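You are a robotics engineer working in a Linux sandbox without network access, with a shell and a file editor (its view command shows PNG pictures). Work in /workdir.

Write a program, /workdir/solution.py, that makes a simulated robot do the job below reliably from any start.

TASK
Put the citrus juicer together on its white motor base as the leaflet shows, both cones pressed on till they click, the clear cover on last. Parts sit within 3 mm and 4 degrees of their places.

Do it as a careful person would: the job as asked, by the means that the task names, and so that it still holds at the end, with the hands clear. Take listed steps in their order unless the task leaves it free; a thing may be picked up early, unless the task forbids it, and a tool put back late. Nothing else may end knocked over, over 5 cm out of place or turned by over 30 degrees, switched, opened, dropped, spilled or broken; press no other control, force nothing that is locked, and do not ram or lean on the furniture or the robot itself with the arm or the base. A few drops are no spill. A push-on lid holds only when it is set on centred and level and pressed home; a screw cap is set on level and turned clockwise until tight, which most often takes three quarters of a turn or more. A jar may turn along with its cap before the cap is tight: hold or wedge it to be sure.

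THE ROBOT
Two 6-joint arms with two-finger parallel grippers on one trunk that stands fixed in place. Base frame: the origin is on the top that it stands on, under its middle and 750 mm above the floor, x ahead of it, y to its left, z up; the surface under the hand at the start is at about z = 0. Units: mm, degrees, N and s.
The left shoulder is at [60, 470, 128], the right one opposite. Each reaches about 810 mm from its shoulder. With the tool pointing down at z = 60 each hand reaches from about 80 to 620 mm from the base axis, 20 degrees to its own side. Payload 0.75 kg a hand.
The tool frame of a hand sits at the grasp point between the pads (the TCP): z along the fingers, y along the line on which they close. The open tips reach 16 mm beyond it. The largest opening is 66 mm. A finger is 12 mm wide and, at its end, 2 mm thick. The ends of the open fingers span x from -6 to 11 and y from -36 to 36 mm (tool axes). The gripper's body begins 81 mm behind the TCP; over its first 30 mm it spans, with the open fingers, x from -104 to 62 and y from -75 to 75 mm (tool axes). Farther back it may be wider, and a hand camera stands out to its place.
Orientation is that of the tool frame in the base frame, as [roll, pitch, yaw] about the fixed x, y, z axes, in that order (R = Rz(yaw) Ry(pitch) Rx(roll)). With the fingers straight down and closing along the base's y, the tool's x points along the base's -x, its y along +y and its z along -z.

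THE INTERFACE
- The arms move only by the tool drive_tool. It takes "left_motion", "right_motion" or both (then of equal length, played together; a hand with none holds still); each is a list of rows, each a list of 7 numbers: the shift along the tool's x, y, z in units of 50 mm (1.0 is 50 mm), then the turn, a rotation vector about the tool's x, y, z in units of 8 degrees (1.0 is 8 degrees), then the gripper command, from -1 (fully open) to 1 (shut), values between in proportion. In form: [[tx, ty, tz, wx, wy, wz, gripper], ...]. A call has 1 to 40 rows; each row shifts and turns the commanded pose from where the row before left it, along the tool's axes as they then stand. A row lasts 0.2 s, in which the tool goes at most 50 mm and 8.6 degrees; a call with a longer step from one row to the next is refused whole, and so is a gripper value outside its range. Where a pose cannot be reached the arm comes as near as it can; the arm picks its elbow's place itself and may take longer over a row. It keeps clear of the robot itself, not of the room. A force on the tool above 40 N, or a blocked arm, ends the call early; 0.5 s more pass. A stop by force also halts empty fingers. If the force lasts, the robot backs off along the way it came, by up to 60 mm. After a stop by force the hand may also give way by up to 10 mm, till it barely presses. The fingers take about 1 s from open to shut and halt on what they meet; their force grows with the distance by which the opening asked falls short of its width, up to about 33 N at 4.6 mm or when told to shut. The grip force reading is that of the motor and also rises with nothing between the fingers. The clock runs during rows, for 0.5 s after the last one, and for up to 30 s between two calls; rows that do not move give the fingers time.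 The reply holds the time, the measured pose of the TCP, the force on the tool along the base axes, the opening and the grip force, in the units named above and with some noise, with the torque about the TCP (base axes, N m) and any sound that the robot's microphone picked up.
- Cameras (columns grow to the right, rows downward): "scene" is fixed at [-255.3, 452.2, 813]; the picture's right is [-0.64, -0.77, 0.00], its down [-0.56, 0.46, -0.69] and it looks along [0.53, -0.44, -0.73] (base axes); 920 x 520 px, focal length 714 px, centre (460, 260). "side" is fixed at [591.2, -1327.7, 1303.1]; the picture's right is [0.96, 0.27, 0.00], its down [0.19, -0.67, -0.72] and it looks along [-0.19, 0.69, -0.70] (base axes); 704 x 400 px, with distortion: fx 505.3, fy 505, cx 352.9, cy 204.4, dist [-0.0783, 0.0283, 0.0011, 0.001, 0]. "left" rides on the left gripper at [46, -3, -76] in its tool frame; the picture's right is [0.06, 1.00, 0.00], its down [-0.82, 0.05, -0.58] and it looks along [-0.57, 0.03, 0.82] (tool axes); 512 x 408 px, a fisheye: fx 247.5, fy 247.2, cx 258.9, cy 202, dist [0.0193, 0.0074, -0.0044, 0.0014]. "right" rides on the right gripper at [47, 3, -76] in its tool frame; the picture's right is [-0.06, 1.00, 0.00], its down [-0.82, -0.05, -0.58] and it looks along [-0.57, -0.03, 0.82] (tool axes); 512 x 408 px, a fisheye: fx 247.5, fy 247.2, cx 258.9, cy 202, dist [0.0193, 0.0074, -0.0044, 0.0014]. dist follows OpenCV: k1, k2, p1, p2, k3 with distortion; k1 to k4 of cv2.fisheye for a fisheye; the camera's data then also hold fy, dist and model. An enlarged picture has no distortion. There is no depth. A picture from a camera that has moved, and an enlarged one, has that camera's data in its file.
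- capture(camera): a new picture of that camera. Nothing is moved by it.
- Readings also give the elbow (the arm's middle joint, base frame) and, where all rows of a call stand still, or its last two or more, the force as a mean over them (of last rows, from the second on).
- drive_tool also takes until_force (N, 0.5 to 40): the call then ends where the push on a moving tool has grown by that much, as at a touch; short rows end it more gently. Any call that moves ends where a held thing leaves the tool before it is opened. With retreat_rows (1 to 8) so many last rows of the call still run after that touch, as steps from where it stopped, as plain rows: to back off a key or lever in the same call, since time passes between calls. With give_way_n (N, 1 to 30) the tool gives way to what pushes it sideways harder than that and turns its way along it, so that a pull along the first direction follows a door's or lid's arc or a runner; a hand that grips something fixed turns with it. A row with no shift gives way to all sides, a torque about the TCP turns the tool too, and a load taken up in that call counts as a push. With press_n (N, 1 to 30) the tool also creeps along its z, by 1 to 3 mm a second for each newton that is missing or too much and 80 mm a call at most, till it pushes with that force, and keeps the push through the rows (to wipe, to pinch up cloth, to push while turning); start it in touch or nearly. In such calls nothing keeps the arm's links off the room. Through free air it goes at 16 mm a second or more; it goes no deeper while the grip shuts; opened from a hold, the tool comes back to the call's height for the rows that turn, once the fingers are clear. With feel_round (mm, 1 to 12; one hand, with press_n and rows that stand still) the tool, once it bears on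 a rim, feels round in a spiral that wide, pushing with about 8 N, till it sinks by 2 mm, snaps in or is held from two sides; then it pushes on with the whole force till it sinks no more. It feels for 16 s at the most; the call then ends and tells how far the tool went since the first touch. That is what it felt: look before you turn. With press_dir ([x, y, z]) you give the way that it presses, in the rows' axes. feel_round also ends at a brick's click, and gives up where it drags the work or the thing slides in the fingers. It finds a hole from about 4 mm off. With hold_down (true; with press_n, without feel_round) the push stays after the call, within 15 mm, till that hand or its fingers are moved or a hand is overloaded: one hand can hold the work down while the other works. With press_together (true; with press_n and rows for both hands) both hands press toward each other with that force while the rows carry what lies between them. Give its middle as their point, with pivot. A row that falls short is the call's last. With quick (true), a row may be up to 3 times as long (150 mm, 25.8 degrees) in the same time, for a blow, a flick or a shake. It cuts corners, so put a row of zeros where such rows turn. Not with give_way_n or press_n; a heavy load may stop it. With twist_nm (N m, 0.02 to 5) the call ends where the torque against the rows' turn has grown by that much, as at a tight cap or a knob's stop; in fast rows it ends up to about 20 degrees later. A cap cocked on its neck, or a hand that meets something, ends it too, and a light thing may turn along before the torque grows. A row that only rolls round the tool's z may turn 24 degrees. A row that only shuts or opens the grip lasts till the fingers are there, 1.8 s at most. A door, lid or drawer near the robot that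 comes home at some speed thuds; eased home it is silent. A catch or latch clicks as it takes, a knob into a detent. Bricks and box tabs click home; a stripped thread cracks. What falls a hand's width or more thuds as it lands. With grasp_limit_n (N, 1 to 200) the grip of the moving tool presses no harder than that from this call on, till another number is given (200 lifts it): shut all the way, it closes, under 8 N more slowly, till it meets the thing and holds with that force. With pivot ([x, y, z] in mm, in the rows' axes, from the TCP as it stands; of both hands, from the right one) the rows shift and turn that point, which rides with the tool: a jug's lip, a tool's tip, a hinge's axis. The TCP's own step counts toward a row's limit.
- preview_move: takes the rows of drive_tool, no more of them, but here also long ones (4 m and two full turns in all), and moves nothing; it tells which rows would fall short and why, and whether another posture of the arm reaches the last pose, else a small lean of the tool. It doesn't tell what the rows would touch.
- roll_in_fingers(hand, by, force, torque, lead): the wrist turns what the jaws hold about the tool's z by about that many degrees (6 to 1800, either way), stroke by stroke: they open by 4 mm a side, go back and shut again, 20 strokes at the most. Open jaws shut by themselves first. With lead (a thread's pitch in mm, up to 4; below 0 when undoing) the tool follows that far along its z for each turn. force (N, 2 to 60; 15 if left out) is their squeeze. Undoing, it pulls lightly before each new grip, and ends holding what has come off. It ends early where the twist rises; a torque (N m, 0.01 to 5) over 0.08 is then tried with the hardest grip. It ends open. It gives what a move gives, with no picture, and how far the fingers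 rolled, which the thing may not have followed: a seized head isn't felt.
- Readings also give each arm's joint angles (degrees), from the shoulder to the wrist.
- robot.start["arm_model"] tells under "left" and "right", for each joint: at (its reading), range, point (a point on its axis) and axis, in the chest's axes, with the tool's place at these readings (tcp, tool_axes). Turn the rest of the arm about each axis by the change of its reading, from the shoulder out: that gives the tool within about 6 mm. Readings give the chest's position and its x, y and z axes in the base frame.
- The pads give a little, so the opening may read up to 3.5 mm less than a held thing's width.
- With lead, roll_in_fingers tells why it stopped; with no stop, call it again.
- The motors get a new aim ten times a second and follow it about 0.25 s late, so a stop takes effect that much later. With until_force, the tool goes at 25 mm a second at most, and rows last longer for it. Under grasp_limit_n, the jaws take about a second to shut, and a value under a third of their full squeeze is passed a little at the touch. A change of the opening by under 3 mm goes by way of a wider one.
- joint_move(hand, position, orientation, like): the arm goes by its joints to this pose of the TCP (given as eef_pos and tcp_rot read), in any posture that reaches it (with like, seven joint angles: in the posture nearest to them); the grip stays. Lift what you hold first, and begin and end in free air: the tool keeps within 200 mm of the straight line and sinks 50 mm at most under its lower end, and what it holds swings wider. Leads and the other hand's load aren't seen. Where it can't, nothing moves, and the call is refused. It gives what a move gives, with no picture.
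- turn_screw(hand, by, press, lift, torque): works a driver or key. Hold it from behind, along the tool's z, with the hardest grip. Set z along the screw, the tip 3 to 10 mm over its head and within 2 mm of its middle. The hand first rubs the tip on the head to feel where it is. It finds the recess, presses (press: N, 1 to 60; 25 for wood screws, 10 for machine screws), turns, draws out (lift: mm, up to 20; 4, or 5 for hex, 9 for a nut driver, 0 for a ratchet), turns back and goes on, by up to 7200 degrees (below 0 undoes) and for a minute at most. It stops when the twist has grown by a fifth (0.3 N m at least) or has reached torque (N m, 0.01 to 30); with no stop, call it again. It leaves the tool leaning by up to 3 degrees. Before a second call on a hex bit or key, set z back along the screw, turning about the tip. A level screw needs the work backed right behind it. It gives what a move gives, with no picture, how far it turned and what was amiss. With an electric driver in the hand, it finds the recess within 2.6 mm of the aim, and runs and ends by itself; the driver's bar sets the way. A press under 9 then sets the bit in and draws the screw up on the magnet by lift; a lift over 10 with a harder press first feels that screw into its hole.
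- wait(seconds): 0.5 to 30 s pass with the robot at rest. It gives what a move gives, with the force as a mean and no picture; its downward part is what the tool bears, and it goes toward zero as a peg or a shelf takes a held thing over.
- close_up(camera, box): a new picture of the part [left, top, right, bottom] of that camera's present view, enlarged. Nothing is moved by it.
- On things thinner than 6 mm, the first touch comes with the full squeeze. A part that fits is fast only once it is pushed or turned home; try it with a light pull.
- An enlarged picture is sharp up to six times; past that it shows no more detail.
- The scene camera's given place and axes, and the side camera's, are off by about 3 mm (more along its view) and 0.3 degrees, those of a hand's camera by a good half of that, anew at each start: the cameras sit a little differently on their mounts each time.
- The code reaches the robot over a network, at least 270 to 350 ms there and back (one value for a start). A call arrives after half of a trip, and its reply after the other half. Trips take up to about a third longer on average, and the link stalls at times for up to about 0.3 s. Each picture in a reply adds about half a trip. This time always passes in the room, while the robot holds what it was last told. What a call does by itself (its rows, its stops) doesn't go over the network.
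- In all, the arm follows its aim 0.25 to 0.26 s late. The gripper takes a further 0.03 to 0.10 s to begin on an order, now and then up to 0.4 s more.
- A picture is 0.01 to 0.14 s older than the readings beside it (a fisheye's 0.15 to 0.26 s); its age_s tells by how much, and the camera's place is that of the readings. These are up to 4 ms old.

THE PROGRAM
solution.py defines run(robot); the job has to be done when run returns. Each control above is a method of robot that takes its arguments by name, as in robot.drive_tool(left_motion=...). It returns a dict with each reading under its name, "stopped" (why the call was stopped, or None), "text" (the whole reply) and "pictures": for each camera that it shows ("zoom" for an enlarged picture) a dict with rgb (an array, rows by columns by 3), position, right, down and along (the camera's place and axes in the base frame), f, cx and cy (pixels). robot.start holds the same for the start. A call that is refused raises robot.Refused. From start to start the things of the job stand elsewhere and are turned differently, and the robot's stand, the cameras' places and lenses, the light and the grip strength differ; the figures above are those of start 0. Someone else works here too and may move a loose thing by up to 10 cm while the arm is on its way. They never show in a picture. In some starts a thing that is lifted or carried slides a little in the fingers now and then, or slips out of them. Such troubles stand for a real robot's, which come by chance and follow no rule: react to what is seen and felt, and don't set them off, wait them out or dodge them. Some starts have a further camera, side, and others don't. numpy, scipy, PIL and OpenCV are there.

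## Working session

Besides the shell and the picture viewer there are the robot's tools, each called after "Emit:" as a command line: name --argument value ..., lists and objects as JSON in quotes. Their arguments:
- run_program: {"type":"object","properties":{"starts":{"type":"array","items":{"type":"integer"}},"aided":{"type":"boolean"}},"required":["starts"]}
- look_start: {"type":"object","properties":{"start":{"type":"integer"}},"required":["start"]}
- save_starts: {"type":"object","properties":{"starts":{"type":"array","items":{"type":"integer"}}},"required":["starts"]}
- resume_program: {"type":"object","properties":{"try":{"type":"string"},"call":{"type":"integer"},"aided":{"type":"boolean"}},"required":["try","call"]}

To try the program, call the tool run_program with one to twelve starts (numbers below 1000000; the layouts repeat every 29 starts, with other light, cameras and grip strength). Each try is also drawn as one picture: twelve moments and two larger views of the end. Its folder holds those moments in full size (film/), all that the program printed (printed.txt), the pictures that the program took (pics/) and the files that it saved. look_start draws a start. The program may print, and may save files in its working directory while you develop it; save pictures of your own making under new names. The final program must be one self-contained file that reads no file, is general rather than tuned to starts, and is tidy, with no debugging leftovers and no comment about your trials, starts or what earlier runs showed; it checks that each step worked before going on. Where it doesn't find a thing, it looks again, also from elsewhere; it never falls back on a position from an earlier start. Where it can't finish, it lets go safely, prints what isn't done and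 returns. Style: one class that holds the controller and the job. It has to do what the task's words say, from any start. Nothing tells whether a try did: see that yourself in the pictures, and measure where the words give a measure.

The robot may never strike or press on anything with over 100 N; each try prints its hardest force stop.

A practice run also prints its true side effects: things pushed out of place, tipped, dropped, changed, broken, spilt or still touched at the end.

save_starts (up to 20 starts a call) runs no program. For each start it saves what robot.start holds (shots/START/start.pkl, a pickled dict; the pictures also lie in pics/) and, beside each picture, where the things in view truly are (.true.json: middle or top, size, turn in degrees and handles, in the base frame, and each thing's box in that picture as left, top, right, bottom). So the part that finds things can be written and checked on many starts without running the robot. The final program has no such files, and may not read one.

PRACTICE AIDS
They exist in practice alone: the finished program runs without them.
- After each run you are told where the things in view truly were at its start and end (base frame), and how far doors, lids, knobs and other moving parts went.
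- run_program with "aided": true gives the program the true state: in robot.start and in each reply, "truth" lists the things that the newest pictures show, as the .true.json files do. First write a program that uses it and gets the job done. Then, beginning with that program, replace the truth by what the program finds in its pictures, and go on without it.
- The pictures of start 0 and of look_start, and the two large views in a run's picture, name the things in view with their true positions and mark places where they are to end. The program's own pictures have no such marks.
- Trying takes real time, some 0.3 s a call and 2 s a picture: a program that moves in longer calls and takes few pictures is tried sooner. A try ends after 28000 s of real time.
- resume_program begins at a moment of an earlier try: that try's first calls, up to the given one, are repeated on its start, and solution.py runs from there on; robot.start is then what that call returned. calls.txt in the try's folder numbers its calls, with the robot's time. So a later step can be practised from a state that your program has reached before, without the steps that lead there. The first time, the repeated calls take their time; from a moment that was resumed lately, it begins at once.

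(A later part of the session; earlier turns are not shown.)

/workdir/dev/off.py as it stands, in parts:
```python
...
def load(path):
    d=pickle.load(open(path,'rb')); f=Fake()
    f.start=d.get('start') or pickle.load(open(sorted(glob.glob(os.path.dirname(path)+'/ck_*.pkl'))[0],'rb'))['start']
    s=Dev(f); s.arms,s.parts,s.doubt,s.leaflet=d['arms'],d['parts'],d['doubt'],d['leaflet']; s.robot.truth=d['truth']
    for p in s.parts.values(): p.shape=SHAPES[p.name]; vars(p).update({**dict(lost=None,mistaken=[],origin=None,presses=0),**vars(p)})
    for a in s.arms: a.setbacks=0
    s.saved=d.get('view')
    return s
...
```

```bash
cd /workdir; cat src/p4_plan.py src/p5_search.py
```

```text
    # ---------------------------------------------------------------- planning

    @staticmethod
    def hand_points(opening):
        """Points all over the hand, and how much room each should have."""
        fingers = [(x, side * (opening / 2 + y), z) for side in (-1, 1)
                   for z, xs, ys in ((16, (-1, 9), (0, 2)), (8, (-4, 10), (1, 5)), (0, (-7, 12), (2, 9)),
                                     (-15, (-12, 15), (3, 16)), (-30, (-18, 18), (5, 24)), (-45, (-24, 20), (6, 32)),
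                                     (-60, (-28, 22), (8, 42))) for x in xs for y in ys]
        body = [(x, y, z) for z in (-81, -111, -150) for x, half in ((62, 25), (35, 75), (0, 75), (-35, 75), (-70, 45),
                                                                      (-104, 30)) for y in np.linspace(-half, half, 5)]
        body += [(x, y, -70) for x in (35, 60) for y in (-18, 18)] + [(-115, y, -130) for y in (-30, 30)]
        points = np.array(fingers + body, float)
        return points, np.interp(points[:, 2], (-70, 0, 16), (9, 2, .5))

    def distance_to(self, shape, points):
        """Distance from points in a part's frame to the part."""
        key = id(shape)
        if key not in self.fields:
            free = np.ones((600, 400), np.uint8)
            bodies = [getattr(shape, 'body', shape.profile), getattr(shape, 'knob', shape.profile[:1])]
            if hasattr(shape, 'blades'):
                bodies.append([(0, 0), (shape.blades[1], 0), shape.blades[1::2], (0, shape.blades[3])])
            for body in bodies:
                cv2.fillPoly(free, [np.round((np.array(body) + (0, 100)) * 2).astype(np.int32)], 0)
            self.fields[key] = cv2.distanceTransform(free, cv2.DIST_L2, 5) / 2
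        columns = np.minimum(2 * np.hypot(points[:, 0], points[:, 1]) + .5, 399).astype(int)
        return self.fields[key][np.clip(2 * (points[:, 2] + 100) + .5, 0, 599).astype(int), columns]

    def room(self, arm, points, ignore=None, parked=False):
        """Distance from each point to the nearest thing: table, mast, arms, leaflet and standing parts."""
        gaps = [points[:, 2], norm(points[:, :2], axis=1) - 55]
        for other in self.arms:
            across = norm(points[:, :2] - other.shoulder[:2], axis=1)
            gaps += [np.maximum(across - 62, points[:, 2] - 170), np.maximum(across - 110, points[:, 2] - 12)]
            if other is not arm:
                hand = self.home(other) if parked else self.tool(other)
                gaps.append(norm(points - apply(hand, (0, 0, -110)), axis=1) - 150)
        if self.leaflet is not None:
            x, y, z = apply(invert(self.leaflet), points).T
            gaps.append(np.maximum.reduce([np.abs(x) - 220, .5 * z - .866 * y - 10, y - 200, z - 272]))
        for part in self.parts.values():
            if part is not ignore and part.pose is not None:
                local = apply(invert(part.pose), points)
                gaps.append(self.distance_to(part.shape, local))
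                if part.name == 'jug':
                    gaps.append(norm(np.maximum(np.abs(local - (-80, 0, 35)) - (17, 8, 25), 0), axis=1))
        return np.min(gaps, axis=0)

    def posture_cost(self, arm, poses, opening, ignore):
        """How awkward and how cramped these tool poses are: over 20 if too cramped, infinite if out of reach."""
        joints = [self.joints_for(arm, pose) for pose in poses]
        freedom = min(self.freedom(arm, q) for q in joints)
        if freedom < 0:
            return np.inf
        points, wanted = self.hand_points(opening)
        spare = self.room(arm, np.concatenate([apply(pose, points) for pose in poses]), ignore, parked=True)
        spare = spare / np.tile(wanted, len(poses))
        return (3 * max(0, 1 - freedom / (18 * DEG)) ** 2 + 4 * max(0, 1 - spare.min() / 3) ** 2
                + 20 * np.sum(spare < .8) + (joints[0][3] / (60 * DEG)) ** 2 + (joints[0][5] / (130 * DEG)) ** 2)

    @staticmethod
    def grasp_for(part, lean, side):
        """The tool pose in the part's frame, heading along its x."""
        radius, height = part.shape.hold
        tip = (radius, 0, height) if part.name == 'sweep' else (0, side * radius, height)
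        deeper = 2.5 if part.name == 'spindle' and abs(lean) > 30 * DEG else 0
        return hand_pose(np.array(tip, float), 0, lean) @ frame((0, 0, deeper))

    def seat_of(self, part, height=None):
        """Where the part belongs, or where it has to be at this height on its way there."""
        base, spindle, strainer = (self.parts[name] for name in ('base', 'spindle', 'strainer'))
        height = part.shape.seat if height is None else height
        centre = base.pose[:3, 3]
        if part.name == 'cover' and height > part.shape.seat + 2:
            centre = (centre + strainer.pose[:3, 3]) / 2
        elif part.name != 'cover' and height > 102 and spindle.seated:
            centre = apply(spindle.pose, UP * spindle.shape.height)
        return frame((*centre[:2], height))

    def stack_top(self):
        return max(part.shape.seat + part.shape.height for part in self.parts.values() if part.seated)

    def placing(self, arm, part, in_hand, target, lift):
        """The best turn about the upright in which to set the held part on a target, and its cost."""
        options = []
        for yaw in np.arange(24) * 15 * DEG:
            poses = [raised(target @ yawed(yaw) @ invert(in_hand), height) for height in (0, lift)]
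            options.append((self.posture_cost(arm, poses, part.shape.width + 8, part), yaw))
        return min(options)

    def plan(self, part):
        """Chooses the arm and the grasp that suit both the place where the part stands and its seat."""
        shape, best = part.shape, Bag(cost=np.inf)
        yaws = np.arange(0, 360, 120 if part.name == 'sweep' else 15) * DEG
        leans = [-20, -10, 0, 10, 17, 24, 30, 36] if part.pose[2, 2] > .8 else [*range(-82, -30, 7), *range(33, 90, 7)]
        sides = (-1, 1) if part.name == 'strainer' else (1,)
        for arm, lean, side in itertools.product(self.arms, np.array(leans) * DEG, sides):
            grasp = self.grasp_for(part, lean, side)
            placing = self.placing(arm, part, invert(grasp), self.seat_of(part), self.stack_top() + HOVER - shape.seat)
            base_cost = ((lean - 5 * DEG) / (25 * DEG)) ** 2 + placing[0]
            for yaw in yaws if base_cost < best.cost else ():
                turned = yawed(yaw) @ grasp
                poses = [raised(part.pose @ turned, lift) for lift in (0, 25, 60)]
                cost = base_cost + self.posture_cost(arm, poses, shape.gape, part)
                if cost < best.cost:
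                    best = Bag(cost=cost, arm=arm, grasp=turned, lean=lean)
        if best.cost > CRAMPED - 10:
            self.forget(part)
            raise self.Trouble(f'no hand can bring the {part.name} to its place')
        return best

    def home(self, arm):
        """A high pose beside the work."""
        inward = -np.sign(arm.shoulder[1])
        return hand_pose(arm.shoulder * (1, 1, 0) + (250, 40 * inward, 270), 10 * DEG * inward, 0)

    def go_to(self, arm, goal, still=0):
        """Takes the hand, and what it holds, to a pose by a clear route; if it can, up first and down last."""
        points, wanted = self.hand_points(arm.opening)
        if arm.held:
            load = apply(invert(self.tool(arm)), self.surroundings(arm.held, 0))
            points, wanted = np.r_[points, load, [arm.grasp[:3, 3]]], np.r_[wanted, np.full(len(load) + 1, 5)]
        start, routes = self.tool(arm), []
        rise, fall = (max(round(way * (goal[2, 3] - start[2, 3])), 0) for way in (1, -1))
        for lift, drop, by_home in itertools.product({0, 50, 100, 160, 220, rise}, {0, 30, 70, 130, fall}, (0, 1)):
            poses = [raised(start, lift)] * (lift > 25) + [self.home(arm)] * by_home + [raised(goal, drop)] * (drop > 25)
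            stations = [self.joints_for(arm, pose) for pose in poses + [goal]]
            if min(self.freedom(arm, q) for q in stations) > -4 * DEG:
                routes.append((abs(lift - rise) + abs(drop - fall) + 400 * by_home, stations))
        best, at_start = (-np.inf, None), self.room(arm, apply(start, points), arm.held)
        for _, stations in sorted(routes, key=lambda route: route[0]):
            path = np.concatenate([np.linspace(a, b, 3 + int(norm(b - a) / (5 * DEG)))[1:]
                                   for a, b in zip([arm.q] + stations, stations)])
            tools = np.array([self.tool(arm, q) for q in path])
            gaps = self.room(arm, np.concatenate([apply(tool, points) for tool in tools]), arm.held)
            gone, to_go = (norm((tools - end)[:, :2, 3], axis=1)[:, None] for end in (start, goal))
            needed = np.minimum(np.minimum(wanted, at_start) + .3 * gone, wanted + np.minimum(.3 * to_go, 20))
            spare = np.min(gaps.reshape(len(tools), -1) - needed)
            best = max(best, (spare, stations), key=lambda route: route[0])
            if spare > -.5:
                break
        if best[0] < -12:
            raise self.Trouble(f'the {arm.name} arm finds no free way')
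        self.swing(arm, best[1], 110 if arm.held else 180, still)


    # ---------------------------------------------------------------- searching

    def floor_under(self, points, part):
        """The height of what the part would rest on at each point; NaN where it is out of range or has no room."""
        near = (np.abs(points[:, 0] - 300) < 380) & (np.abs(points[:, 1]) < 680) & (norm(points[:, :2], axis=1) > 55)
        heights = np.where(near, part.seated * part.shape.seat, np.nan)
        for other in self.parts.values():
            if other is not part and other.pose is not None and other.name != 'sweep':
                inside = norm((points - other.pose[:3, 3])[:, :2], axis=1) < other.shape.radius
                may_catch = other.shape.floor and part.lost is not None and part.shape.radius < 60
                heights[inside] = other.pose[2, 3] + other.shape.floor if may_catch else np.nan
        return heights

    def likeness(self, view, shape, edges, poses):
        """Like contrast; the small parts have to show their tint as well."""
        if shape.radius > 60:
            return self.contrast(view, edges, poses, 4)
        return self.contrast(view, edges, poses, 2.5, shape.tint)

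    def scan(self, view, part):
        """Tries the part's outline wherever its tint shows, on the table and on the parts that may have caught it."""
        shape, eye = part.shape, view.pose[:3, 3]
        stride = 3 if shape.radius > 60 else 2
        rows, columns = np.nonzero((self.tinted(view, shape.tint) > view.blind)[::stride, ::stride])
        sight = self.rays(view, stride * np.c_[columns, rows] + .5)
        sight = sight[sight[:, 2] < -.4]
        floors = [other.pose[2, 3] + other.shape.floor for other in self.parts.values()
                  if other.shape.floor and other.pose is not None]
        merits, poses = [np.zeros(0)], [np.zeros((0, 4, 4))]
        for floor, rest in itertools.product([part.seated * shape.seat] + floors, self.rests(part)):
            spot = apply(rest, shape.spot) + floor * UP
            rest = frame((-spot[0], -spot[1], floor)) @ rest
            away = sight * (spot[2] - eye[2]) / sight[:, 2:] * (1, 1, 0)
            away = away[self.floor_under(eye + away, part) == floor]
            bands = norm(away, axis=1) // 60
            for band in np.unique(bands):
                offsets = away[bands == band]
                seen_from = apply(invert(rest), (-norm(offsets, axis=1).mean(), 0, eye[2]))
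                edges = self.outline(shape, seen_from, max(shape.radius, shape.height) / 5)
                bearings = np.arctan2(offsets[:, 1:2], offsets[:, :1])
                poses.append(frames(eye * (1, 1, 0) + offsets, bearings * UP) @ rest)
                merits.append(self.likeness(view, shape, edges, poses[-1]))
        poses, best = np.concatenate(poses), []
        merits = np.concatenate(merits) - self.unlikeliness(part, poses[:, :3, 3])
        while len(best) < 3 and len(merits) and merits.max() > .12:
            best.append(poses[merits.argmax()])
            merits[norm(poses[:, :3, 3] - best[-1][:3, 3], axis=1) < 25] = 0
        return best

    @staticmethod
    def unlikeliness(part, places):
        """What speaks against places: that they are far from where the part was lost, or have misled before."""
        far = 0 if part.lost is None else np.maximum(norm((places - part.lost)[..., :2], axis=-1) - 130, 0) / 1500
        return far + sum(.05 * (norm(places - place, axis=-1) < 20) for place in part.mistaken)

    def appraise(self, view, part, pose, widely=False):
        """How well a picture shows the part at or near this pose, and what share of it is in view."""
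        self.correct(view)
        slopes = self.sensitivity(view, pose[:3, 3], part)
        slopes[:, part.slot] = 0
        doubt = slopes @ self.doubt @ slopes.T + spread(10, .5, .5, 8)
        if widely:
            result = self.fit_part(view, part, pose, doubt)
        else:
            result = self.fit(view, lambda at: self.part_edges(view, part, at), pose, doubt, reaches=(8, 5, 3))
        if result.count < 12:
            return 0, result.seen * (result.shown > 20)
        return (result.share + self.likeness(view, part.shape, result.edges, result.pose[None])[0]) / 2, result.seen

    def candidates(self, part, views):
        """The places at which the pictures best agree on the part, as (agreement, pose, picture)."""
        found, handled = [], part.origin is not None and self.parts['base'].pose is not None
        for view in views:
            self.correct(view)
            for pose in self.scan(view, part) + ([self.seat_of(part)] if handled else []):
                quality, seen = self.appraise(view, part, pose)
                found.append((quality * min(seen / .8, 1), self.unlikeliness(part, pose[:3, 3]), pose, view))
        tried = []
        for quality, against, pose, first in sorted(found, key=lambda candidate: candidate[1] - candidate[0]):
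            if quality > .38 and len(tried) < 4 and all(norm((pose - other)[:3, 3]) > 45 for other in tried):
                tried.append(pose)
                others = [self.appraise(view, part, pose, widely=True) for view in views
                          if view is not first and self.in_sight(view, part, pose)]
                qualities, seen = np.array([(quality, 1), (.3, .6)] + others).T
                yield np.average(qualities, weights=seen ** 3) - against, pose, first

    def rests(self, part):
        """The poses in which a part may rest on a floor; after the first survey it may have fallen over."""
        rests = [yawed(angle * DEG) for angle in range(0, 120 if part.name == 'sweep' else 1, 10)]
        for tilt in part.shape.lies if self.surveys > 1 else ():
            radii, heights = np.transpose(part.shape.profile)
            lift = np.max(radii * np.sin(tilt * DEG) - heights * np.cos(tilt * DEG))
            rests += [yawed(angle * DEG) @ frame(lift * UP, turn((0, tilt * DEG, 0))) for angle in range(0, 360, 12)]
        return rests

    def identify(self, part, views):
        """Seeks a part in these pictures and measures it in all that show it."""
        _, pose, first = max([(part.shape.sure, None, None), *self.candidates(part, views)], key=lambda found: found[0])
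        if first is not None:
            self.expect(part, pose, spread(25, .2, .05, 8) if part.seated or pose[2, 3] < 1 else spread(15, 2, 4, 8))
            if part.seated:
                self.restack(part)
            for view in sorted(views, key=lambda view: view is not first):
                if view is first or self.in_sight(view, part, part.pose):
                    self.measure(view, part, least=.45 if view is first else .7)

    def find_turn(self, view, part):
        """Turns a part's pose to where a picture shows its green spokes: the jug's handle or the sweep's blades."""
        directions, inner, outer, height = part.shape.spokes
        angles = np.arange(-180, 180, 2) * DEG / len(directions)
        points = np.stack([apply(part.pose, self.revolve((radius, height), angles + direction * DEG))
                           for radius in np.linspace(inner, outer, 6) for direction in directions])
        pixels = self.project(view, points)
        green = self.sample(view.logs, pixels) @ GREEN
        green = np.mean(np.clip(green - np.median(green), 0, .25) * (self.sample(view.blind, pixels, outside=1) == 0), 0)
        green = cv2.GaussianBlur(np.tile(green, 3), (0, 0), 2)[len(angles):-len(angles), 0]
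        if green.max() > .08 + green[len(angles) // 2]:
            part.pose = part.pose @ yawed(angles[green.argmax()])

    def find_leaflet(self, views):
        """Finds the leaflet, which the hands have to keep clear of and whose pictures are not to be taken for parts."""
        middle = LEAFLET.mean(axis=0)
        edges = np.concatenate([self.line(a, b, middle - a - (b - a) / 2, [LIGHT], middle + (0, -866, 500), 30)
                                for a, b in zip(LEAFLET, np.roll(LEAFLET, 1, axis=0))])
        best = np.array([470, 0, -90 * DEG])
        for steps, counts in ((16, (9, 18, 5)), (4, (4, 4, 4))):
            grid = np.stack(np.meshgrid(*[np.arange(-n, n + 1) for n in counts]), axis=-1).reshape(-1, 3)
            grid = best + grid * steps * (1, 1, DEG / 3)
            poses = frames(grid * (1, 1, 0), grid * UP)
            merits = sum(self.contrast(view, edges, poses, 2 + steps / 2) for view in views)
            best = grid[merits.argmax()]
        if merits.max() > .5:
            self.leaflet = poses[merits.argmax()]

    @staticmethod
    def steepness(view, part):
        return unit(view.pose[:3, 3] - part.pose[:3, 3])[2]

    def in_sight(self, view, part, pose):
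        middle = apply(pose, [UP * part.shape.height / 2])
        return (self.sample(view.blind, self.project(view, middle)[None], outside=1)[0, 0] == 0
                and unit(middle[0] - view.pose[:3, 3]) @ view.pose[:3, 2] > .5)

    def landmark(self):
        """The part by which the half-built juicer is known."""
        return self.parts['strainer' if self.parts['strainer'].seated else 'base']

    def review(self, view, sought=None):
        """Refines the parts that a picture shows well, and forgets the movable ones that are no longer there."""
        for part in self.parts.values():
            if part.pose is not None and (part is sought or self.in_sight(view, part, part.pose)):
                result = self.measure(view, part, least=.68)
                plain = part is sought or self.steepness(view, part) > .5 and result.seen > .8
                if plain and result.shown > 20 and result.share < .3 and (not part.seated or part is self.landmark()):
                    self.forget(part)

    def forget(self, part):
        part.mistaken.append(part.pose[:3, 3])
        for other in self.parts.values():
            if other is part or other.seated and part.seated:
                other.pose = None

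    def restack(self, landmark):
        """Takes the other seated parts to be where the landmark is, and as uncertain."""
        for part in self.parts.values():
            if part.seated and part is not landmark:
                self.expect(part, frame((*landmark.pose[:2, 3], part.shape.seat)), spread(1, .3, .3, 8))
                across, same = (slice(slot.start, slot.start + 2) for slot in (part.slot, landmark.slot))
                self.doubt[across, :] += self.doubt[same, :]
                self.doubt[:, across] += self.doubt[:, same]

    def overlook(self, shift, heading):
        """Pictures of the table from each free hand, taken from so far outward and with such a heading."""
        views = []
        for arm in self.arms:
            self.park(arm)
        for arm in (arm for arm in self.arms if not arm.held):
            side = np.sign(arm.shoulder[1])
            self.set_opening(arm, 66)
            for x, y, lean in ((200, 230, -12), (290, 250, 8), (335, 220, 30)):
                tip = np.array([x + max(shift, 0) / 6, side * (y + shift), 300 + min(shift, 0) / 3])
                self.go_to(arm, hand_pose(tip, side * heading * DEG, lean * DEG), still=2)
                if not arm.calibrated:
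                    self.calibrate_mount(arm)
                views.append(self.photograph(arm))
            self.park(arm)
        return views

    def survey(self, needed):
        """Looks over the table if a part is missing, and again from other places while it is not found."""
        for shift, heading in ((0, 0), (90, -20), (-110, 20), (180, 10)):
            missing = [part for part in self.parts.values() if self.whereabouts(part) is None]
            urgent = [part for part in missing if part is needed or part is self.landmark()]
            if not missing or not urgent and shift < 0:
                return
            self.surveys += 1
            views = self.overlook(shift, heading)
            for view in views:
                self.review(view)
            for names in (('cover', 'jug', 'strainer', 'base'), ('large cone', 'small cone', 'spindle', 'sweep')):
                for part in (self.parts[name] for name in names):
                    if self.whereabouts(part) is None and (not part.seated or part is self.landmark()):
                        self.identify(part, views)
                for view in views:
                    self.correct(view)
                if self.leaflet is None:
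                    self.find_leaflet(views)
                for view in views if self.leaflet is not None else ():
                    self.blank(view, apply(self.leaflet, LEAFLET))
        for part in urgent:
            if part.pose is None:
                raise self.Trouble(f'the {part.name} is not to be found')
```

```bash
cd /workdir; cat src/p6_job.py src/p9_tail.py; cat dev/harness.py; cat dev/t_cov3.py; cat dev/t_cov.py
```

```text
    # ---------------------------------------------------------------- handling

    def inspect(self, arm, part, least=.5):
        return self.measure(self.photograph(arm, self.surroundings(part, 12)), part, least)

    def look_round(self, arm, sought=None, points=None):
        """Refines the known parts with one picture, and checks that the juicer and a sought part are still there."""
        self.review(self.photograph(arm, points), sought)
        for part in filter(None, (sought, self.landmark())):
            if part.pose is None:
                raise self.Trouble(f'the {part.name} is no longer where it stood')

    def holding(self, arm):
        return arm.held is not None and .45 * arm.held.shape.width < arm.opening < arm.held.shape.width + 10

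    def rib_agreement(self, view, shape, pose):
        """How well the lines on a cone run along its meridians, which tells its lean better than its outline does."""
        radii, heights = np.transpose(shape.profile[2:])
        points = apply(pose, [self.revolve((np.interp(height, heights, radii), height), np.arange(181) * 2 * DEG)
                              for height in np.linspace(.45, .97, 14) * shape.height])
        normals, pixels = unit(np.cross(*np.gradient(points, axis=(1, 0)))), self.project(view, points)
        shown = (dot(normals, unit(view.pose[:3, 3] - points)) > .3) & (self.sample(view.blind, pixels, outside=1) == 0)
        shade = np.log(self.sample(view.image, pixels).sum(axis=2) + 30)
        lines = np.clip(np.gradient(np.gradient(shade, axis=1), axis=1), -.03, .03) * shown
        return norm(lines.sum(axis=0)) / (norm(lines) + 1e-9)

    def gauge_grasp(self, arm):
        """Measures how the held part lies in the fingers; it may have slid down or swung round the fingertips."""
        part, ribbed = arm.held, arm.held.shape.clicks
        if not self.holding(arm):
            raise self.Trouble(f'the {part.name} is not between the fingers')
        view = self.photograph(arm, self.surroundings(part, 12))
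        tool = self.tool(arm, view.q)

        def guess(swing, *spreads):
            pose = tool @ frame(FINGERTIP, turn((0, swing * DEG, 0))) @ frame(-FINGERTIP) @ arm.grasp
            lever = np.eye(6)
            lever[:3, 3:] = np.cross(np.eye(3), pose[:3, 3] - apply(tool, FINGERTIP)).T
            return pose, lever @ spread(*spreads) @ lever.T

        def merit(found):
            return found.share + (self.rib_agreement(view, part.shape, found.pose) / 2 if ribbed else 0)

        def promise(swing):
            pose, doubt = guess(swing, 3, 4, 3, 3)
            edges = self.part_edges(view, part, pose)
            return merit(self.fit(view, lambda _: edges, pose, doubt, reaches=(16, 10, 6, 4, 3)))

        result = self.fit_part(view, part, *guess(0, 1.5, 1.5, 3, 3))
        if result.share < .9 or ribbed:
            swung = guess(max(range(-35, 36, 7), key=promise), 3, 4, 3, 3)
            sunk = guess(0, 4, 6, 3 if ribbed else 10, 8)
            slid = max((self.fit_part(view, part, *other) for other in (swung, sunk)), key=merit)
            result = slid if merit(slid) > merit(result) + (.15 if ribbed else .06) else result
        seen = result.share > .45 and result.count >= 20
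        if seen:
            arm.grasp = invert(tool) @ result.pose
        return seen

    def off_seat(self, part):
        """How far a part is beside the juicer's axis, how far above its seat, and how much it leans."""
        pose = self.whereabouts(part)
        miss = pose[:3, 3] - self.parts['base'].pose[:3, 3]
        return norm(miss[:2]), miss[2] - part.shape.seat, np.arccos(min(pose[2, 2], 1))

    def near_seat(self, part):
        beside, above, lean = self.off_seat(part)
        return beside < 4.5 and abs(above) < 3.5 and lean < 6 * DEG

    def pick(self, part):
        """Grips a part and lifts it, unless it only has to be set right on its seat."""
        shape, plan = part.shape, self.plan(part)
        arm, clear = plan.arm, self.top_of(part) - apply(part.pose @ plan.grasp, FINGERTIP)[2]

        def goal(lift=0.):
            return raised(part.pose @ plan.grasp, lift)

        for other in self.arms:
            if other is not arm:
                self.park(other)
        self.set_opening(arm, 66)
        lifts = [lift for lift in (140, 110, 80) if self.freedom(arm, self.joints_for(arm, goal(lift))) > 0]
        self.go_to(arm, goal(max(lifts + [clear + 25])), still=2)
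        self.look_round(arm, part)
        self.glide(arm, goal(clear + 25), still=2)
        if not self.inspect(arm, part).accepted:
            self.forget(part)
            raise self.Trouble(f'the {part.name} is no longer where it stood')
        self.set_opening(arm, shape.gape)
        play = min((shape.gape - shape.width - 3) / 7, 2.5)
        self.glide(arm, goal(clear + 3))
        self.settle(arm, goal(clear + 3), across=play, height=4)
        if self.lower(arm, goal(), stride=10, across=play) > 2.5:
            raise self.Trouble(f'the fingers meet something on the way to the {part.name}')
        self.look_round(arm, part)
        bias = arm.bias
        if not self.settle(arm, goal(), across=.9):
            arm.bias = bias
            self.settle(arm, goal(2), across=1.2, height=.8)
        self.set_opening(arm, 0)
        lift = not self.near_seat(part)
        if lift or part.origin is None:
            part.origin = part.pose, self.tool(arm)
        arm.held, arm.grasp, arm.setbacks, part.pose = part, invert(self.tool(arm)) @ part.pose, 0, None
        if lift and self.holding(arm):
            self.glide(arm, raised(self.tool(arm), 30), speed=40, still=2)
        if not self.gauge_grasp(arm):
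            raise self.Trouble(f'the {part.name} is not seen in the fingers')

    def pass_gate(self, arm, goal, gate):
        """Centres the held part over an edge and sinks it past; where it catches, tries again a little to the side."""
        part = arm.held
        if self.whereabouts(part)[2, 3] > gate + 13:
            self.glide(arm, goal(gate + 7), speed=40)
        for radius, angle in [(0, 0)] + [(1.2 + .15 * i, 137 * i * DEG) for i in range(9)]:
            aside, point = frame((radius * np.cos(angle), radius * np.sin(angle), 0)), arm.grasp[:3, 3]
            self.settle(arm, aside @ goal(gate + 3), point, across=.6, height=2)
            left = self.lower(arm, aside @ goal(max(gate - 4, part.shape.seat)), point, stride=3.6, across=.8)
            if left < 2.2 or self.clicked():
                return
            self.gauge_grasp(arm)
            self.look_round(arm)
        raise self.Trouble(f'the {part.name} catches on the way down')

    def place(self, arm):
        """Brings the held part down on its seat, presses it on if it is a cone, and lets go."""
        part, shape = arm.held, arm.held.shape
        hover, yaw = self.stack_top() + HOVER, np.arctan2(*self.whereabouts(part)[1::-1, 0])

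        def goal(height):
            return self.seat_of(part, height) @ yawed(yaw) @ invert(arm.grasp)

        if not self.near_seat(part):
            cost, yaw = self.placing(arm, part, arm.grasp, self.seat_of(part), hover - shape.seat)
            if cost > CRAMPED:
                self.put_down(arm)
                raise self.Trouble(f'the {part.name} cannot be put on as it is held')
            self.go_to(arm, goal(hover), still=2)
            if not self.gauge_grasp(arm):
                raise self.Trouble(f'the {part.name} is not seen in the fingers')
            self.look_round(arm, self.landmark())
            for gate in shape.gates:
                self.pass_gate(arm, goal, gate)
        elif not shape.clicks:
            for _ in range(2):
                self.settle(arm, raised(goal(shape.seat), 3.5), arm.grasp[:3, 3], across=.5)
                self.gauge_grasp(arm)
        for _ in range(3):
            self.lower(arm, goal(shape.seat), arm.grasp[:3, 3], stride=4, across=.7)
            if shape.clicks and not self.clicked():
                self.press(arm, 3)
            self.gauge_grasp(arm)
            if self.near_seat(part) or self.clicked():
                break
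            self.look_round(arm)
        if self.off_seat(part)[1] > 8:
            raise self.Trouble(f'the {part.name} does not go down on its seat')
        for force in (8, 13, 18) if shape.clicks else ():
            if not self.clicked() and self.near_seat(part):
                self.press(arm, force)
                self.gauge_grasp(arm)
                part.presses += 1
        self.release(arm)

    def put_down(self, arm):
        """Sets the held part down where it was taken: upright if the hand can, or else with the hand as it was then."""
        spot, tool = arm.held.origin
        cost, yaw = self.placing(arm, arm.held, arm.grasp, frame(spot[:3, 3]), 60)
        if cost < CRAMPED and spot[2, 2] > .9:
            spot = frame(spot[:3, 3]) @ yawed(yaw)
            tool = spot @ invert(arm.grasp)
        self.go_to(arm, raised(tool, 60))
        self.glide(arm, raised(tool, 30), speed=40)
        self.lower(arm, tool, stride=8, across=3)
        self.release(arm, spot)

    def release(self, arm, rest=None):
        """Opens the fingers on a part that is on its seat or rests in the given pose, and lifts them clear of it."""
        part = arm.held
        rest = levelled(self.whereabouts(part), part.shape.seat) if rest is None else rest
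        self.set_opening(arm, part.shape.width + 12)
        arm.held, part.seated = None, part.shape.clicks and self.clicked()
        self.expect(part, rest, spread(1.5, 1, 1, 5))
        for other in self.parts.values():
            if other.seated and other.name != 'base':
                self.doubt[other.slot, other.slot] += spread(.5, 0, .4 if other.name == 'spindle' else 0, 2)
        self.withdraw(arm)
        self.set_opening(arm, 66)

    def withdraw(self, arm):
        """Draws a hand, and what it holds, straight up till it is above the parts round it."""
        tip = apply(self.tool(arm), FINGERTIP)
        lowest = self.surroundings(arm.held, 0)[:, 2].min() if arm.held else tip[2]
        tops = [self.top_of(part) for part in self.parts.values()
                if part.pose is not None and norm((part.pose[:3, 3] - tip)[:2]) < 110]
        rise = max(tops + [50]) + HOVER - lowest
        if rise > 2:
            self.glide(arm, raised(self.tool(arm), rise), 50 if arm.held else 100, still=1)

    def park(self, arm):
        if norm(self.miss(arm, self.home(arm), FINGERTIP)[:3]) > 30:
            self.go_to(arm, self.home(arm))

    # ---------------------------------------------------------------- the job

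    def look_from_side(self, arm, part):
        """Measures a seated part against the base, in a slanting picture that shows both."""
        base = self.parts['base']
        middle = base.pose[:3, 3] + UP * self.top_of(part) / 2
        heading = np.arctan2(*(middle - arm.shoulder)[1::-1])
        self.go_to(arm, hand_pose(middle, heading, 35 * DEG) @ frame((0, 0, -175)), still=2)
        self.expect(part, levelled(part.pose, part.shape.seat), spread(1, .2, .15, 5))
        self.look_round(arm, part, np.r_[self.surroundings(base, 6), self.surroundings(part, 6)])

    def confirm(self, arm, part, tolerance):
        """Checks by eye that the part sits level, centred and low enough, and by ear that a cone has clicked."""
        self.look_round(arm)
        seen = part.pose is not None and self.inspect(arm, part, least=.45).accepted
        if part.seated:
            return
        if not seen:
            part.pose, part.lost = None, self.seat_of(part)[:3, 3]
            raise self.Trouble(f'the {part.name} is not seen in its place')
        beside, above, lean = self.off_seat(part)
        if beside > 4 or above > 2.5 or lean > 3.5 * DEG:
            raise self.Trouble(f'the {part.name} sits askew')
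        if part.shape.clicks:
            if part.presses < 6 or above > .7:
                raise self.Trouble(f'the {part.name} has not clicked')
            print(f'The {part.name} is pressed down to its seat, but no click was heard.')
        if part.name == 'cover':
            self.look_from_side(arm, part)
            if self.off_seat(part)[0] > tolerance:
                raise self.Trouble(f'the {part.name} sits off centre')

    def recover(self):
        """Draws the hands back from whatever they were at."""
        for arm in self.arms:
            if arm.held and not self.holding(arm):
                arm.held.lost, arm.held = self.tool(arm)[:3, 3], None
                self.set_opening(arm, 30)
            elif arm.held and arm.held.shape.clicks and self.clicked():
                self.release(arm)
            self.withdraw(arm)
            arm.setbacks += 1
            if arm.held and arm.setbacks > 1:
                self.put_down(arm)

    def install(self, part):
        self.heard = ''
        for attempt in range(8):
            try:
                if attempt:
                    self.recover()
                self.survey(part)
                if not part.seated:
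                    if not any(arm.held for arm in self.arms):
                        self.pick(part)
                    arm = next(arm for arm in self.arms if arm.held)
                    self.place(arm)
                    self.confirm(arm, part, tolerance=min(1.7 + .3 * attempt, 2.7))
                part.seated = True
                return
            except self.troubles as trouble:
                reason = str(trouble)
                self.note('TROUBLE', trouble)
        raise self.Trouble(reason)

    def run(self):
        try:
            for arm in self.arms:
                self.anchor(arm)
            for name in ORDER[1:]:
                self.install(self.parts[name])
        except self.troubles as trouble:
            left = ', '.join(name for name, part in self.parts.items() if not part.seated)
            print(f'Not in place: {left}; {trouble}.')
        try:
            self.recover()
            for arm in self.arms:
                if arm.held:
                    self.put_down(arm)
                self.park(arm)
        except self.troubles as trouble:
            print(f'The hands are not parked: {trouble}.')

    def note(self, *words):
        pass

def run(robot):
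    Juicer(robot).run()
import sys,pickle,time,copy,json,traceback; sys.path.insert(0,'/workdir/dev')
import numpy as np, cv2
from PIL import Image
import juicer
from juicer import *
np.set_printoptions(precision=1,suppress=True,linewidth=200)
NAMES={'base':'juicer motor base','spindle':'drive spindle','jug':'juicer jug','strainer':'pulp strainer','sweep':'pulp sweep','small cone':'small juicing cone','large cone':'large juicing cone','cover':'juicer cover','leaflet':'leaflet'}
SHORT={v:k for k,v in NAMES.items()}
def truepose(t):
    k=SHORT[t['name']]; p=np.array(t['centre'],float); p[2]=t['foot_top_z'][0]; a=np.radians(t['yaw']); u=np.array([np.cos(a),np.sin(a),0]); w=np.array([-u[1],u[0],0])
    if k=='jug': p+=u*16
    if k=='sweep': p-=u*12
    if k=='leaflet': p-=w*96
    return frame(p,turn([0,0,a]))
class Spy:
    def __init__(s,robot): s.robot=robot; s.start=robot.start; s.Refused=robot.Refused; s.n=0; s.truth={}; s.clock=0; s.take(robot.start)
    def take(s,r):
        s.clock=r.get('clock',s.clock)
        for t in r.get('truth',None) or []:
            if t['name'] in SHORT: s.truth[SHORT[t['name']]]=t
    def __getattr__(s,name):
        if name.startswith('__'): raise AttributeError(name)
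        def f(**k):
            s.n+=1; r=getattr(s.robot,name)(**k); s.take(r)
            extra=[l for l in r['text'].split('\n') if l and not l.startswith(('left','right','chest','clock','truth'))]
            if 'heard' in r['text'] or r['stopped'] or name not in('capture','close_up') and extra: s.owner.note('!!',name,r['stopped'],extra)
            return r
        return f
class Dev(Juicer):
    verbose=1; keep=True
    def __init__(s,robot):
        super().__init__(Spy(robot)); s.log=open('log.txt','w') if hasattr(robot,'capture') else sys.stdout; s.robot.owner=s
    def photograph(s,arm,points=None):
        v=super().photograph(arm,points); v.n=s.robot.n; v.drawn=None
        if s.keep: s.dump('v%03d.pkl'%v.n,view=Bag(**{**vars(v),'image':None,'logs':None,'arm':arm.name,'rgb':v.rgb}))
        return v
    def view(s,p):
        v=Juicer.view(p); v.rgb=p['rgb']; return v
    def dump(s,name,**more):
        pickle.dump(dict(arms=[Bag(**{**vars(a),'lens':None}) for a in s.arms],parts=s.parts,doubt=s.doubt,leaflet=s.leaflet,n=s.robot.n,truth=s.robot.truth,**more),open(name,'wb'))
    def checkpoint(s,name):
        s.dump('ck_%s.pkl'%name.replace(' ','_'),start=s.robot.start); s.note('checkpoint',name)
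    def restore(s,path):
        d=pickle.load(open(path,'rb')); s.arms,s.parts,s.doubt,s.leaflet=d['arms'],d['parts'],d['doubt'],d['leaflet']; s.robot.n=d['n']; s.robot.truth={**d['truth'],**s.robot.truth}; s.robot.start=d['start']
        for p in s.parts.values(): p.shape=SHAPES[p.name]
    def overlay(s,v,r):
        if not hasattr(r,'edges') or not hasattr(v,'n'): return
        if v.drawn is None:
            v.drawn=cv2.resize(v.rgb,None,fx=1.5,fy=1.5,interpolation=cv2.INTER_CUBIC)
        u=s.project(v,apply(r.pose,r.edges[:,:3]))
        for a,g,iv in zip(u,r.good,r.in_view):
            if iv: cv2.circle(v.drawn,(int(a[0]*1.5),int(a[1]*1.5)),1,(0,255,255) if g else (255,0,0),-1)
        Image.fromarray(v.drawn).save('o%03d.jpg'%v.n,quality=88)
    def fit_part(s,v,part,e,d,**k):
        r=super().fit_part(v,part,e,d,**k); s.overlay(v,r); s.last=r; return r
    def err(s,name,pose):
        t=s.robot.truth.get(name)
        if not t: return ''
        per={'jug':360,'sweep':120}.get(name); yaw=' yaw %.0f'%((np.degrees(np.arctan2(pose[1,0],pose[0,0]))-t['yaw']+per/2)%per-per/2) if per else ''
        return 'err %s tilt %.1f/%s'%(pose[:3,3]-truepose(t)[:3,3],np.degrees(np.arccos(min(1,pose[2,2]))),t['tilt'])+yaw
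    def measure(s,v,part,*a,**k):
        old=part.pose; r=super().measure(v,part,*a,**k)
        if s.verbose and r.shown>5: s.note(' ',v.arm.name[0],'measure',part.name,'share %.2f n %d seen %.1f surp %.1f'%(r.share,r.count,r.seen,r.surprise),'OK' if r.accepted else 'NO','shift',between(old,r.pose)*np.r_[1,1,1,[1/DEG]*3],s.err(part.name,part.pose))
        return r
    def gauge_grasp(s,arm,*a,**k):
        old=arm.grasp; ok=super().gauge_grasp(arm,*a,**k); r=s.last
        s.note('  gauge',arm.held.name,ok,'share %.2f n %d'%(r.share,r.count),'change(tool)',between(old,arm.grasp)*np.r_[1,1,1,[1/DEG]*3],'opening',arm.opening,s.err(arm.held.name,s.whereabouts(arm.held)))
        return ok
    def nudge(s,arm,goal,point,*a,**k):
        q=arm.q; b=s.miss(arm,goal,point); super().nudge(arm,goal,point,*a,**k)
        if s.verbose>1: s.note('    nudge',b[:3],'->',s.miss(arm,goal,point)*np.r_[1,1,1,[1/DEG]*3],'way',arm.way,'bias',(arm.bias/DEG*10).round().astype(int))
    def plan(s,part,*a,**k):
        t=time.time(); p=super().plan(part,*a,**k); s.note('plan',part.name,p.arm.name,'lean %.0f cost %.1f'%(p.lean/DEG,p.cost),'q',s.joints_for(p.arm,part.pose@p.grasp)/DEG,'%.1fs'%(time.time()-t)); return p
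    def note(s,*w):
        print('[%d %.0fs]'%(s.robot.n,s.robot.clock),*[round(x,2) if isinstance(x,float) else x for x in w],file=s.log,flush=True)
        if w[0] in('TROUBLE','!!'): print('[%d %.0fs]'%(s.robot.n,s.robot.clock),*w)
        if w[0]=='TROUBLE':
            if not isinstance(w[1],RuntimeError): traceback.print_exc()
            s.checkpoint('trouble%d'%s.robot.n)
    def install(s,part):
        s.checkpoint(part.name); super().install(part)
        t=s.robot.truth.get(part.name); b=s.robot.truth.get('base')
        s.note('DONE',part.name,'est',(part.pose-s.parts['base'].pose)[:3,3] if part.pose is not None else None,*(('true',(truepose(t)-truepose(b))[:3,3],t['tilt']) if t and b else ()))
    def identify(s,part,views):
        super().identify(part,views); s.note('identify',part.name,None if part.pose is None else (part.pose[:3,3],s.err(part.name,part.pose)))
    def put_down(s,arm):
        s.note('!!','put down',arm.held.name); super().put_down(arm)
    def place(s,arm):
        p=arm.held; s.note('  placing cost',s.placing(arm,p,arm.grasp,s.seat_of(p),s.stack_top()+HOVER-p.shape.seat)[0]); super().place(arm)
    def pass_gate(s,arm,goal,gate):
        n=s.robot.n; super().pass_gate(arm,goal,gate); s.note('  gate',gate,'calls',s.robot.n-n,s.whereabouts(arm.held)[:3,3])
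    def press(s,arm,force):
        a=s.tool(arm); super().press(arm,force); s.note('  press',force,between(a,s.tool(arm))[:3],s.clicked())
    def release(s,arm,h=None):
        s.note('  release',arm.held.name,s.whereabouts(arm.held)[:3,3]-s.seat_of(arm.held)[:3,3]); super().release(arm,h)
class Dropper(Dev):
    """practice only: lets go of parts on their way, to try the recovery"""
    drops={}; until=None
    def follow(s,arm,path,still=0):
        if arm.held and arm.held.name in s.drops and len(path)>12:
            share,tilt=s.drops.pop(arm.held.name); k=int(share*len(path)); super().follow(arm,path[:k])
            if tilt:
                t=s.tool(arm); s.swing(arm,[s.joints_for(arm,frame(t[:3,3],t[:3,:3]@turn((0,-tilt*DEG,0))))])
            s.note('!!','drop',arm.held.name,s.whereabouts(arm.held)[:3,3])
            s.set_opening(arm,arm.held.shape.width+14); s.set_opening(arm,0); raise RuntimeError('dropped')
        super().follow(arm,path,still)
    def install(s,part):
        if s.until and ORDER.index(part.name)>ORDER.index(s.until): return
        super().install(part)
    def note(s,*w):
        super().note(*w)
        if w[0]=='identify' and s.surveys>1:
            t=s.robot.truth.get(w[1]); print('  identify',w[1:],{k:t[k] for k in ('centre','tilt','yaw')})
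class Shifter(Dev):
    """practice only: shifts the belief about the stack before a part is brought, as if the stack had been moved"""
    shifts=()
    def place(s,arm):
        if arm.held.name in s.shifts:
            s.shifts=[n for n in s.shifts if n!=arm.held.name]
            rng=np.random.default_rng(s.robot.n); a=rng.uniform(0,7); d=rng.uniform(15,100)*np.array([np.cos(a),np.sin(a),0])
            for p in s.parts.values():
                if p.seated: p.pose=frame(d)@p.pose
            s.note('!!','shift',arm.held.name,d)
        super().place(arm)
    def note(s,*w):
        super().note(*w)
        if w[0]=='identify' and s.surveys>1: print('  identify',w[1:])
from off import *
import re
for d in ('031_start62','031_start64','031_start61','031_start58'):
    d='/workdir/runs/'+d
    for l in open(d+'/log.txt'):
        if 'gauge cover' in l or 'gauge spindle' in l:
            n=int(l[1:].split()[0]); p=d+'/v%03d.pkl'%n
            s=load(p); s.verbose=0; s.overlay=lambda *a:None; s.note=lambda *a:None; v=revive(s,p); arm=v.arm; s.photograph=lambda *a,**k:v
            T=truepose(s.robot.truth[arm.held.name])[:3,3]
            r=s.fit_part(v,arm.held,s.whereabouts(arm.held),spread(1.5,1.5,1,3)); e0=s.whereabouts(arm.held)[:3,3]-T
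            Juicer.gauge_grasp(s,arm)
            print(d[-2:],n,arm.held.name,'view-arm',between(s.tool(arm),s.tool(arm,v.q))*[1,1,1,57,57,57],'before',e0,'fit',r.pose[:3,3]-T,r.pose[:2,2]*57,'gauge',s.whereabouts(arm.held)[:3,3]-T,s.whereabouts(arm.held)[:2,2]*57,'base',(s.parts['base'].pose[:3,3]-truepose(s.robot.truth['base'])[:3,3])[:2])
from off import *
import re
rows=[]
for f in sorted(glob.glob('/workdir/runs/0[23]*/log.txt')):
    if os.path.basename(os.path.dirname(f))[:3] not in('020','026','029','030','031')+tuple(sys.argv[1:]): continue
    L=open(f).read().split('\n'); d=os.path.dirname(f)
    for i,l in enumerate(L):
        if 'release cover' in l:
            g=[x for x in L[:i] if 'gauge cover' in x][-1]; n=int(g[1:].split()[0])
            S=pickle.load(open(d+'/v%03d.pkl'%n,'rb')); s=load(d+'/v%03d.pkl'%n); arm=[a for a in s.arms if a.held][0]
            T={k:truepose(t)[:3,3] for k,t in S['truth'].items()}
            ec=np.array([float(x) for x in re.search(r'err \[(.*?)\]',g).group(1).split()])
            eb=s.parts['base'].pose[:3,3]-T['base']; es=s.parts['strainer'].pose[:3,3]-T['strainer']
            R=s.tool(arm)[:3,:3]; y=R[:,1]; x=np.cross(y,-UP)
            m=[x_ for x_ in L[i:] if 'measure cover' in x_][0]; n2=int(m[1:].split()[0]); T2={k:truepose(t)[:3,3] for k,t in pickle.load(open(d+'/v%03d.pkl'%n2,'rb'))['truth'].items()}
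            print(d[-11:],arm.name[0],'cover-base err',(ec-eb)[:2],'in tool',np.array([(ec-eb)@x,(ec-eb)@y]),'strainer-base err',(es-eb)[:2],'true held',(T['cover']-T['base'])[:2],'after',(T2['cover']-T2['base'])[:2],'strainer',(T2['strainer']-T2['base'])[:2])
            rows.append([arm.name=='left',*(ec-eb)[:2],(ec-eb)@x,(ec-eb)@y,*(T2['cover']-T2['base'])[:2]])
r=np.array(rows)
for k in (0,1): print(k,r[r[:,0]==k].mean(0),r[r[:,0]==k].std(0))
```

```bash
cd /workdir; cat dev/off.py; ls runs | tail -30; ls runs/008_* | head -30; python3 - <<'E'
import pickle,glob
f=sorted(glob.glob('/workdir/runs/008_*/log.pkl'))[0]
L=pickle.load(open(f,'rb'))
print(type(L),len(L))
x=L[3]
print(type(x), x.keys() if isinstance(x,dict) else [type(y) for y in x])
E
```

```text
import sys,glob,os; sys.path.insert(0,'/workdir/dev')
from harness import *
class Fake:
    Refused=Exception
def load(path):
    d=pickle.load(open(path,'rb')); f=Fake()
    f.start=d.get('start') or pickle.load(open(sorted(glob.glob(os.path.dirname(path)+'/ck_*.pkl'))[0],'rb'))['start']
    s=Dev(f); s.arms,s.parts,s.doubt,s.leaflet=d['arms'],d['parts'],d['doubt'],d['leaflet']; s.robot.truth=d['truth']
    for p in s.parts.values(): p.shape=SHAPES[p.name]; vars(p).update({**dict(lost=None,mistaken=[],origin=None,presses=0),**vars(p)})
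    for a in s.arms: a.setbacks=0
    s.saved=d.get('view')
    return s
def survey(run):
    """controller in the state after the mount calibration, and the wide views"""
    s=load(run+'/ck_end.pkl'); views=[]
    for f in sorted(glob.glob(run+'/v*.pkl')):
        v=pickle.load(open(f,'rb'))['view']
        if v.fisheye is None: continue
        v.image=cv2.GaussianBlur(v.rgb.astype(np.float32),(0,0),.8); v.logs=np.log(cv2.GaussianBlur(v.image,(0,0),1.2)+10); v.arm=s.arms[v.arm=='right']; s.correct(v); views.append(v)
    s.overlay=lambda *a:None
    return s,views
def revive(s,f):
    v=pickle.load(open(f,'rb'))['view']
    v.image=cv2.GaussianBlur(v.rgb.astype(np.float32),(0,0),.8); v.logs=np.log(cv2.GaussianBlur(v.image,(0,0),1.2)+10); v.arm=s.arms[v.arm=='right']; s.correct(v); v.masks={}; v.arm.table=getattr(v.arm,'table',np.log([202.,162,116])); s.find_table_colour(v); return v
def first_survey(run):
    fs=[f for f in sorted(glob.glob(run+'/v*.pkl'))[:8] if pickle.load(open(f,'rb'))['view'].fisheye is not None][:6]
    s=load(fs[-1]); s.overlay=lambda *a:None; s.verbose=0
    return s,[revive(s,f) for f in fs]
RUNS=[r for r in sorted(glob.glob('/workdir/runs/0*')) if int(os.path.basename(r)[:3])>=18 and len(glob.glob(r+'/v*.pkl'))>=8]
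027_start52
027_start53
027_start54
027_start55
028_start44
028_start45
028_start46
028_start47
029_start56
029_start57
029_start58
029_start59
029_start60
029_start61
029_start62
029_start63
029_start64
029_start65
029_start66
029_start67
030_start57
030_start62
030_start64
030_start66
031_start57
031_start58
031_start61
031_start62
031_start63
031_start64
runs/008_start18:
calls.txt
film
film.png
fits.pkl
log.pkl
pics
printed.txt
solution.py

runs/008_start21:
calls.txt
film
film.png
fits.pkl
log.pkl
pics
printed.txt
solution.py

runs/008_start5:
calls.txt
film
film.png
fits.pkl
log.pkl
pics
printed.txt
solution.py
<class 'tuple'> 2Traceback (most recent call last):
  File "<stdin>", line 5, in <module>
IndexError: tuple index out of range
```

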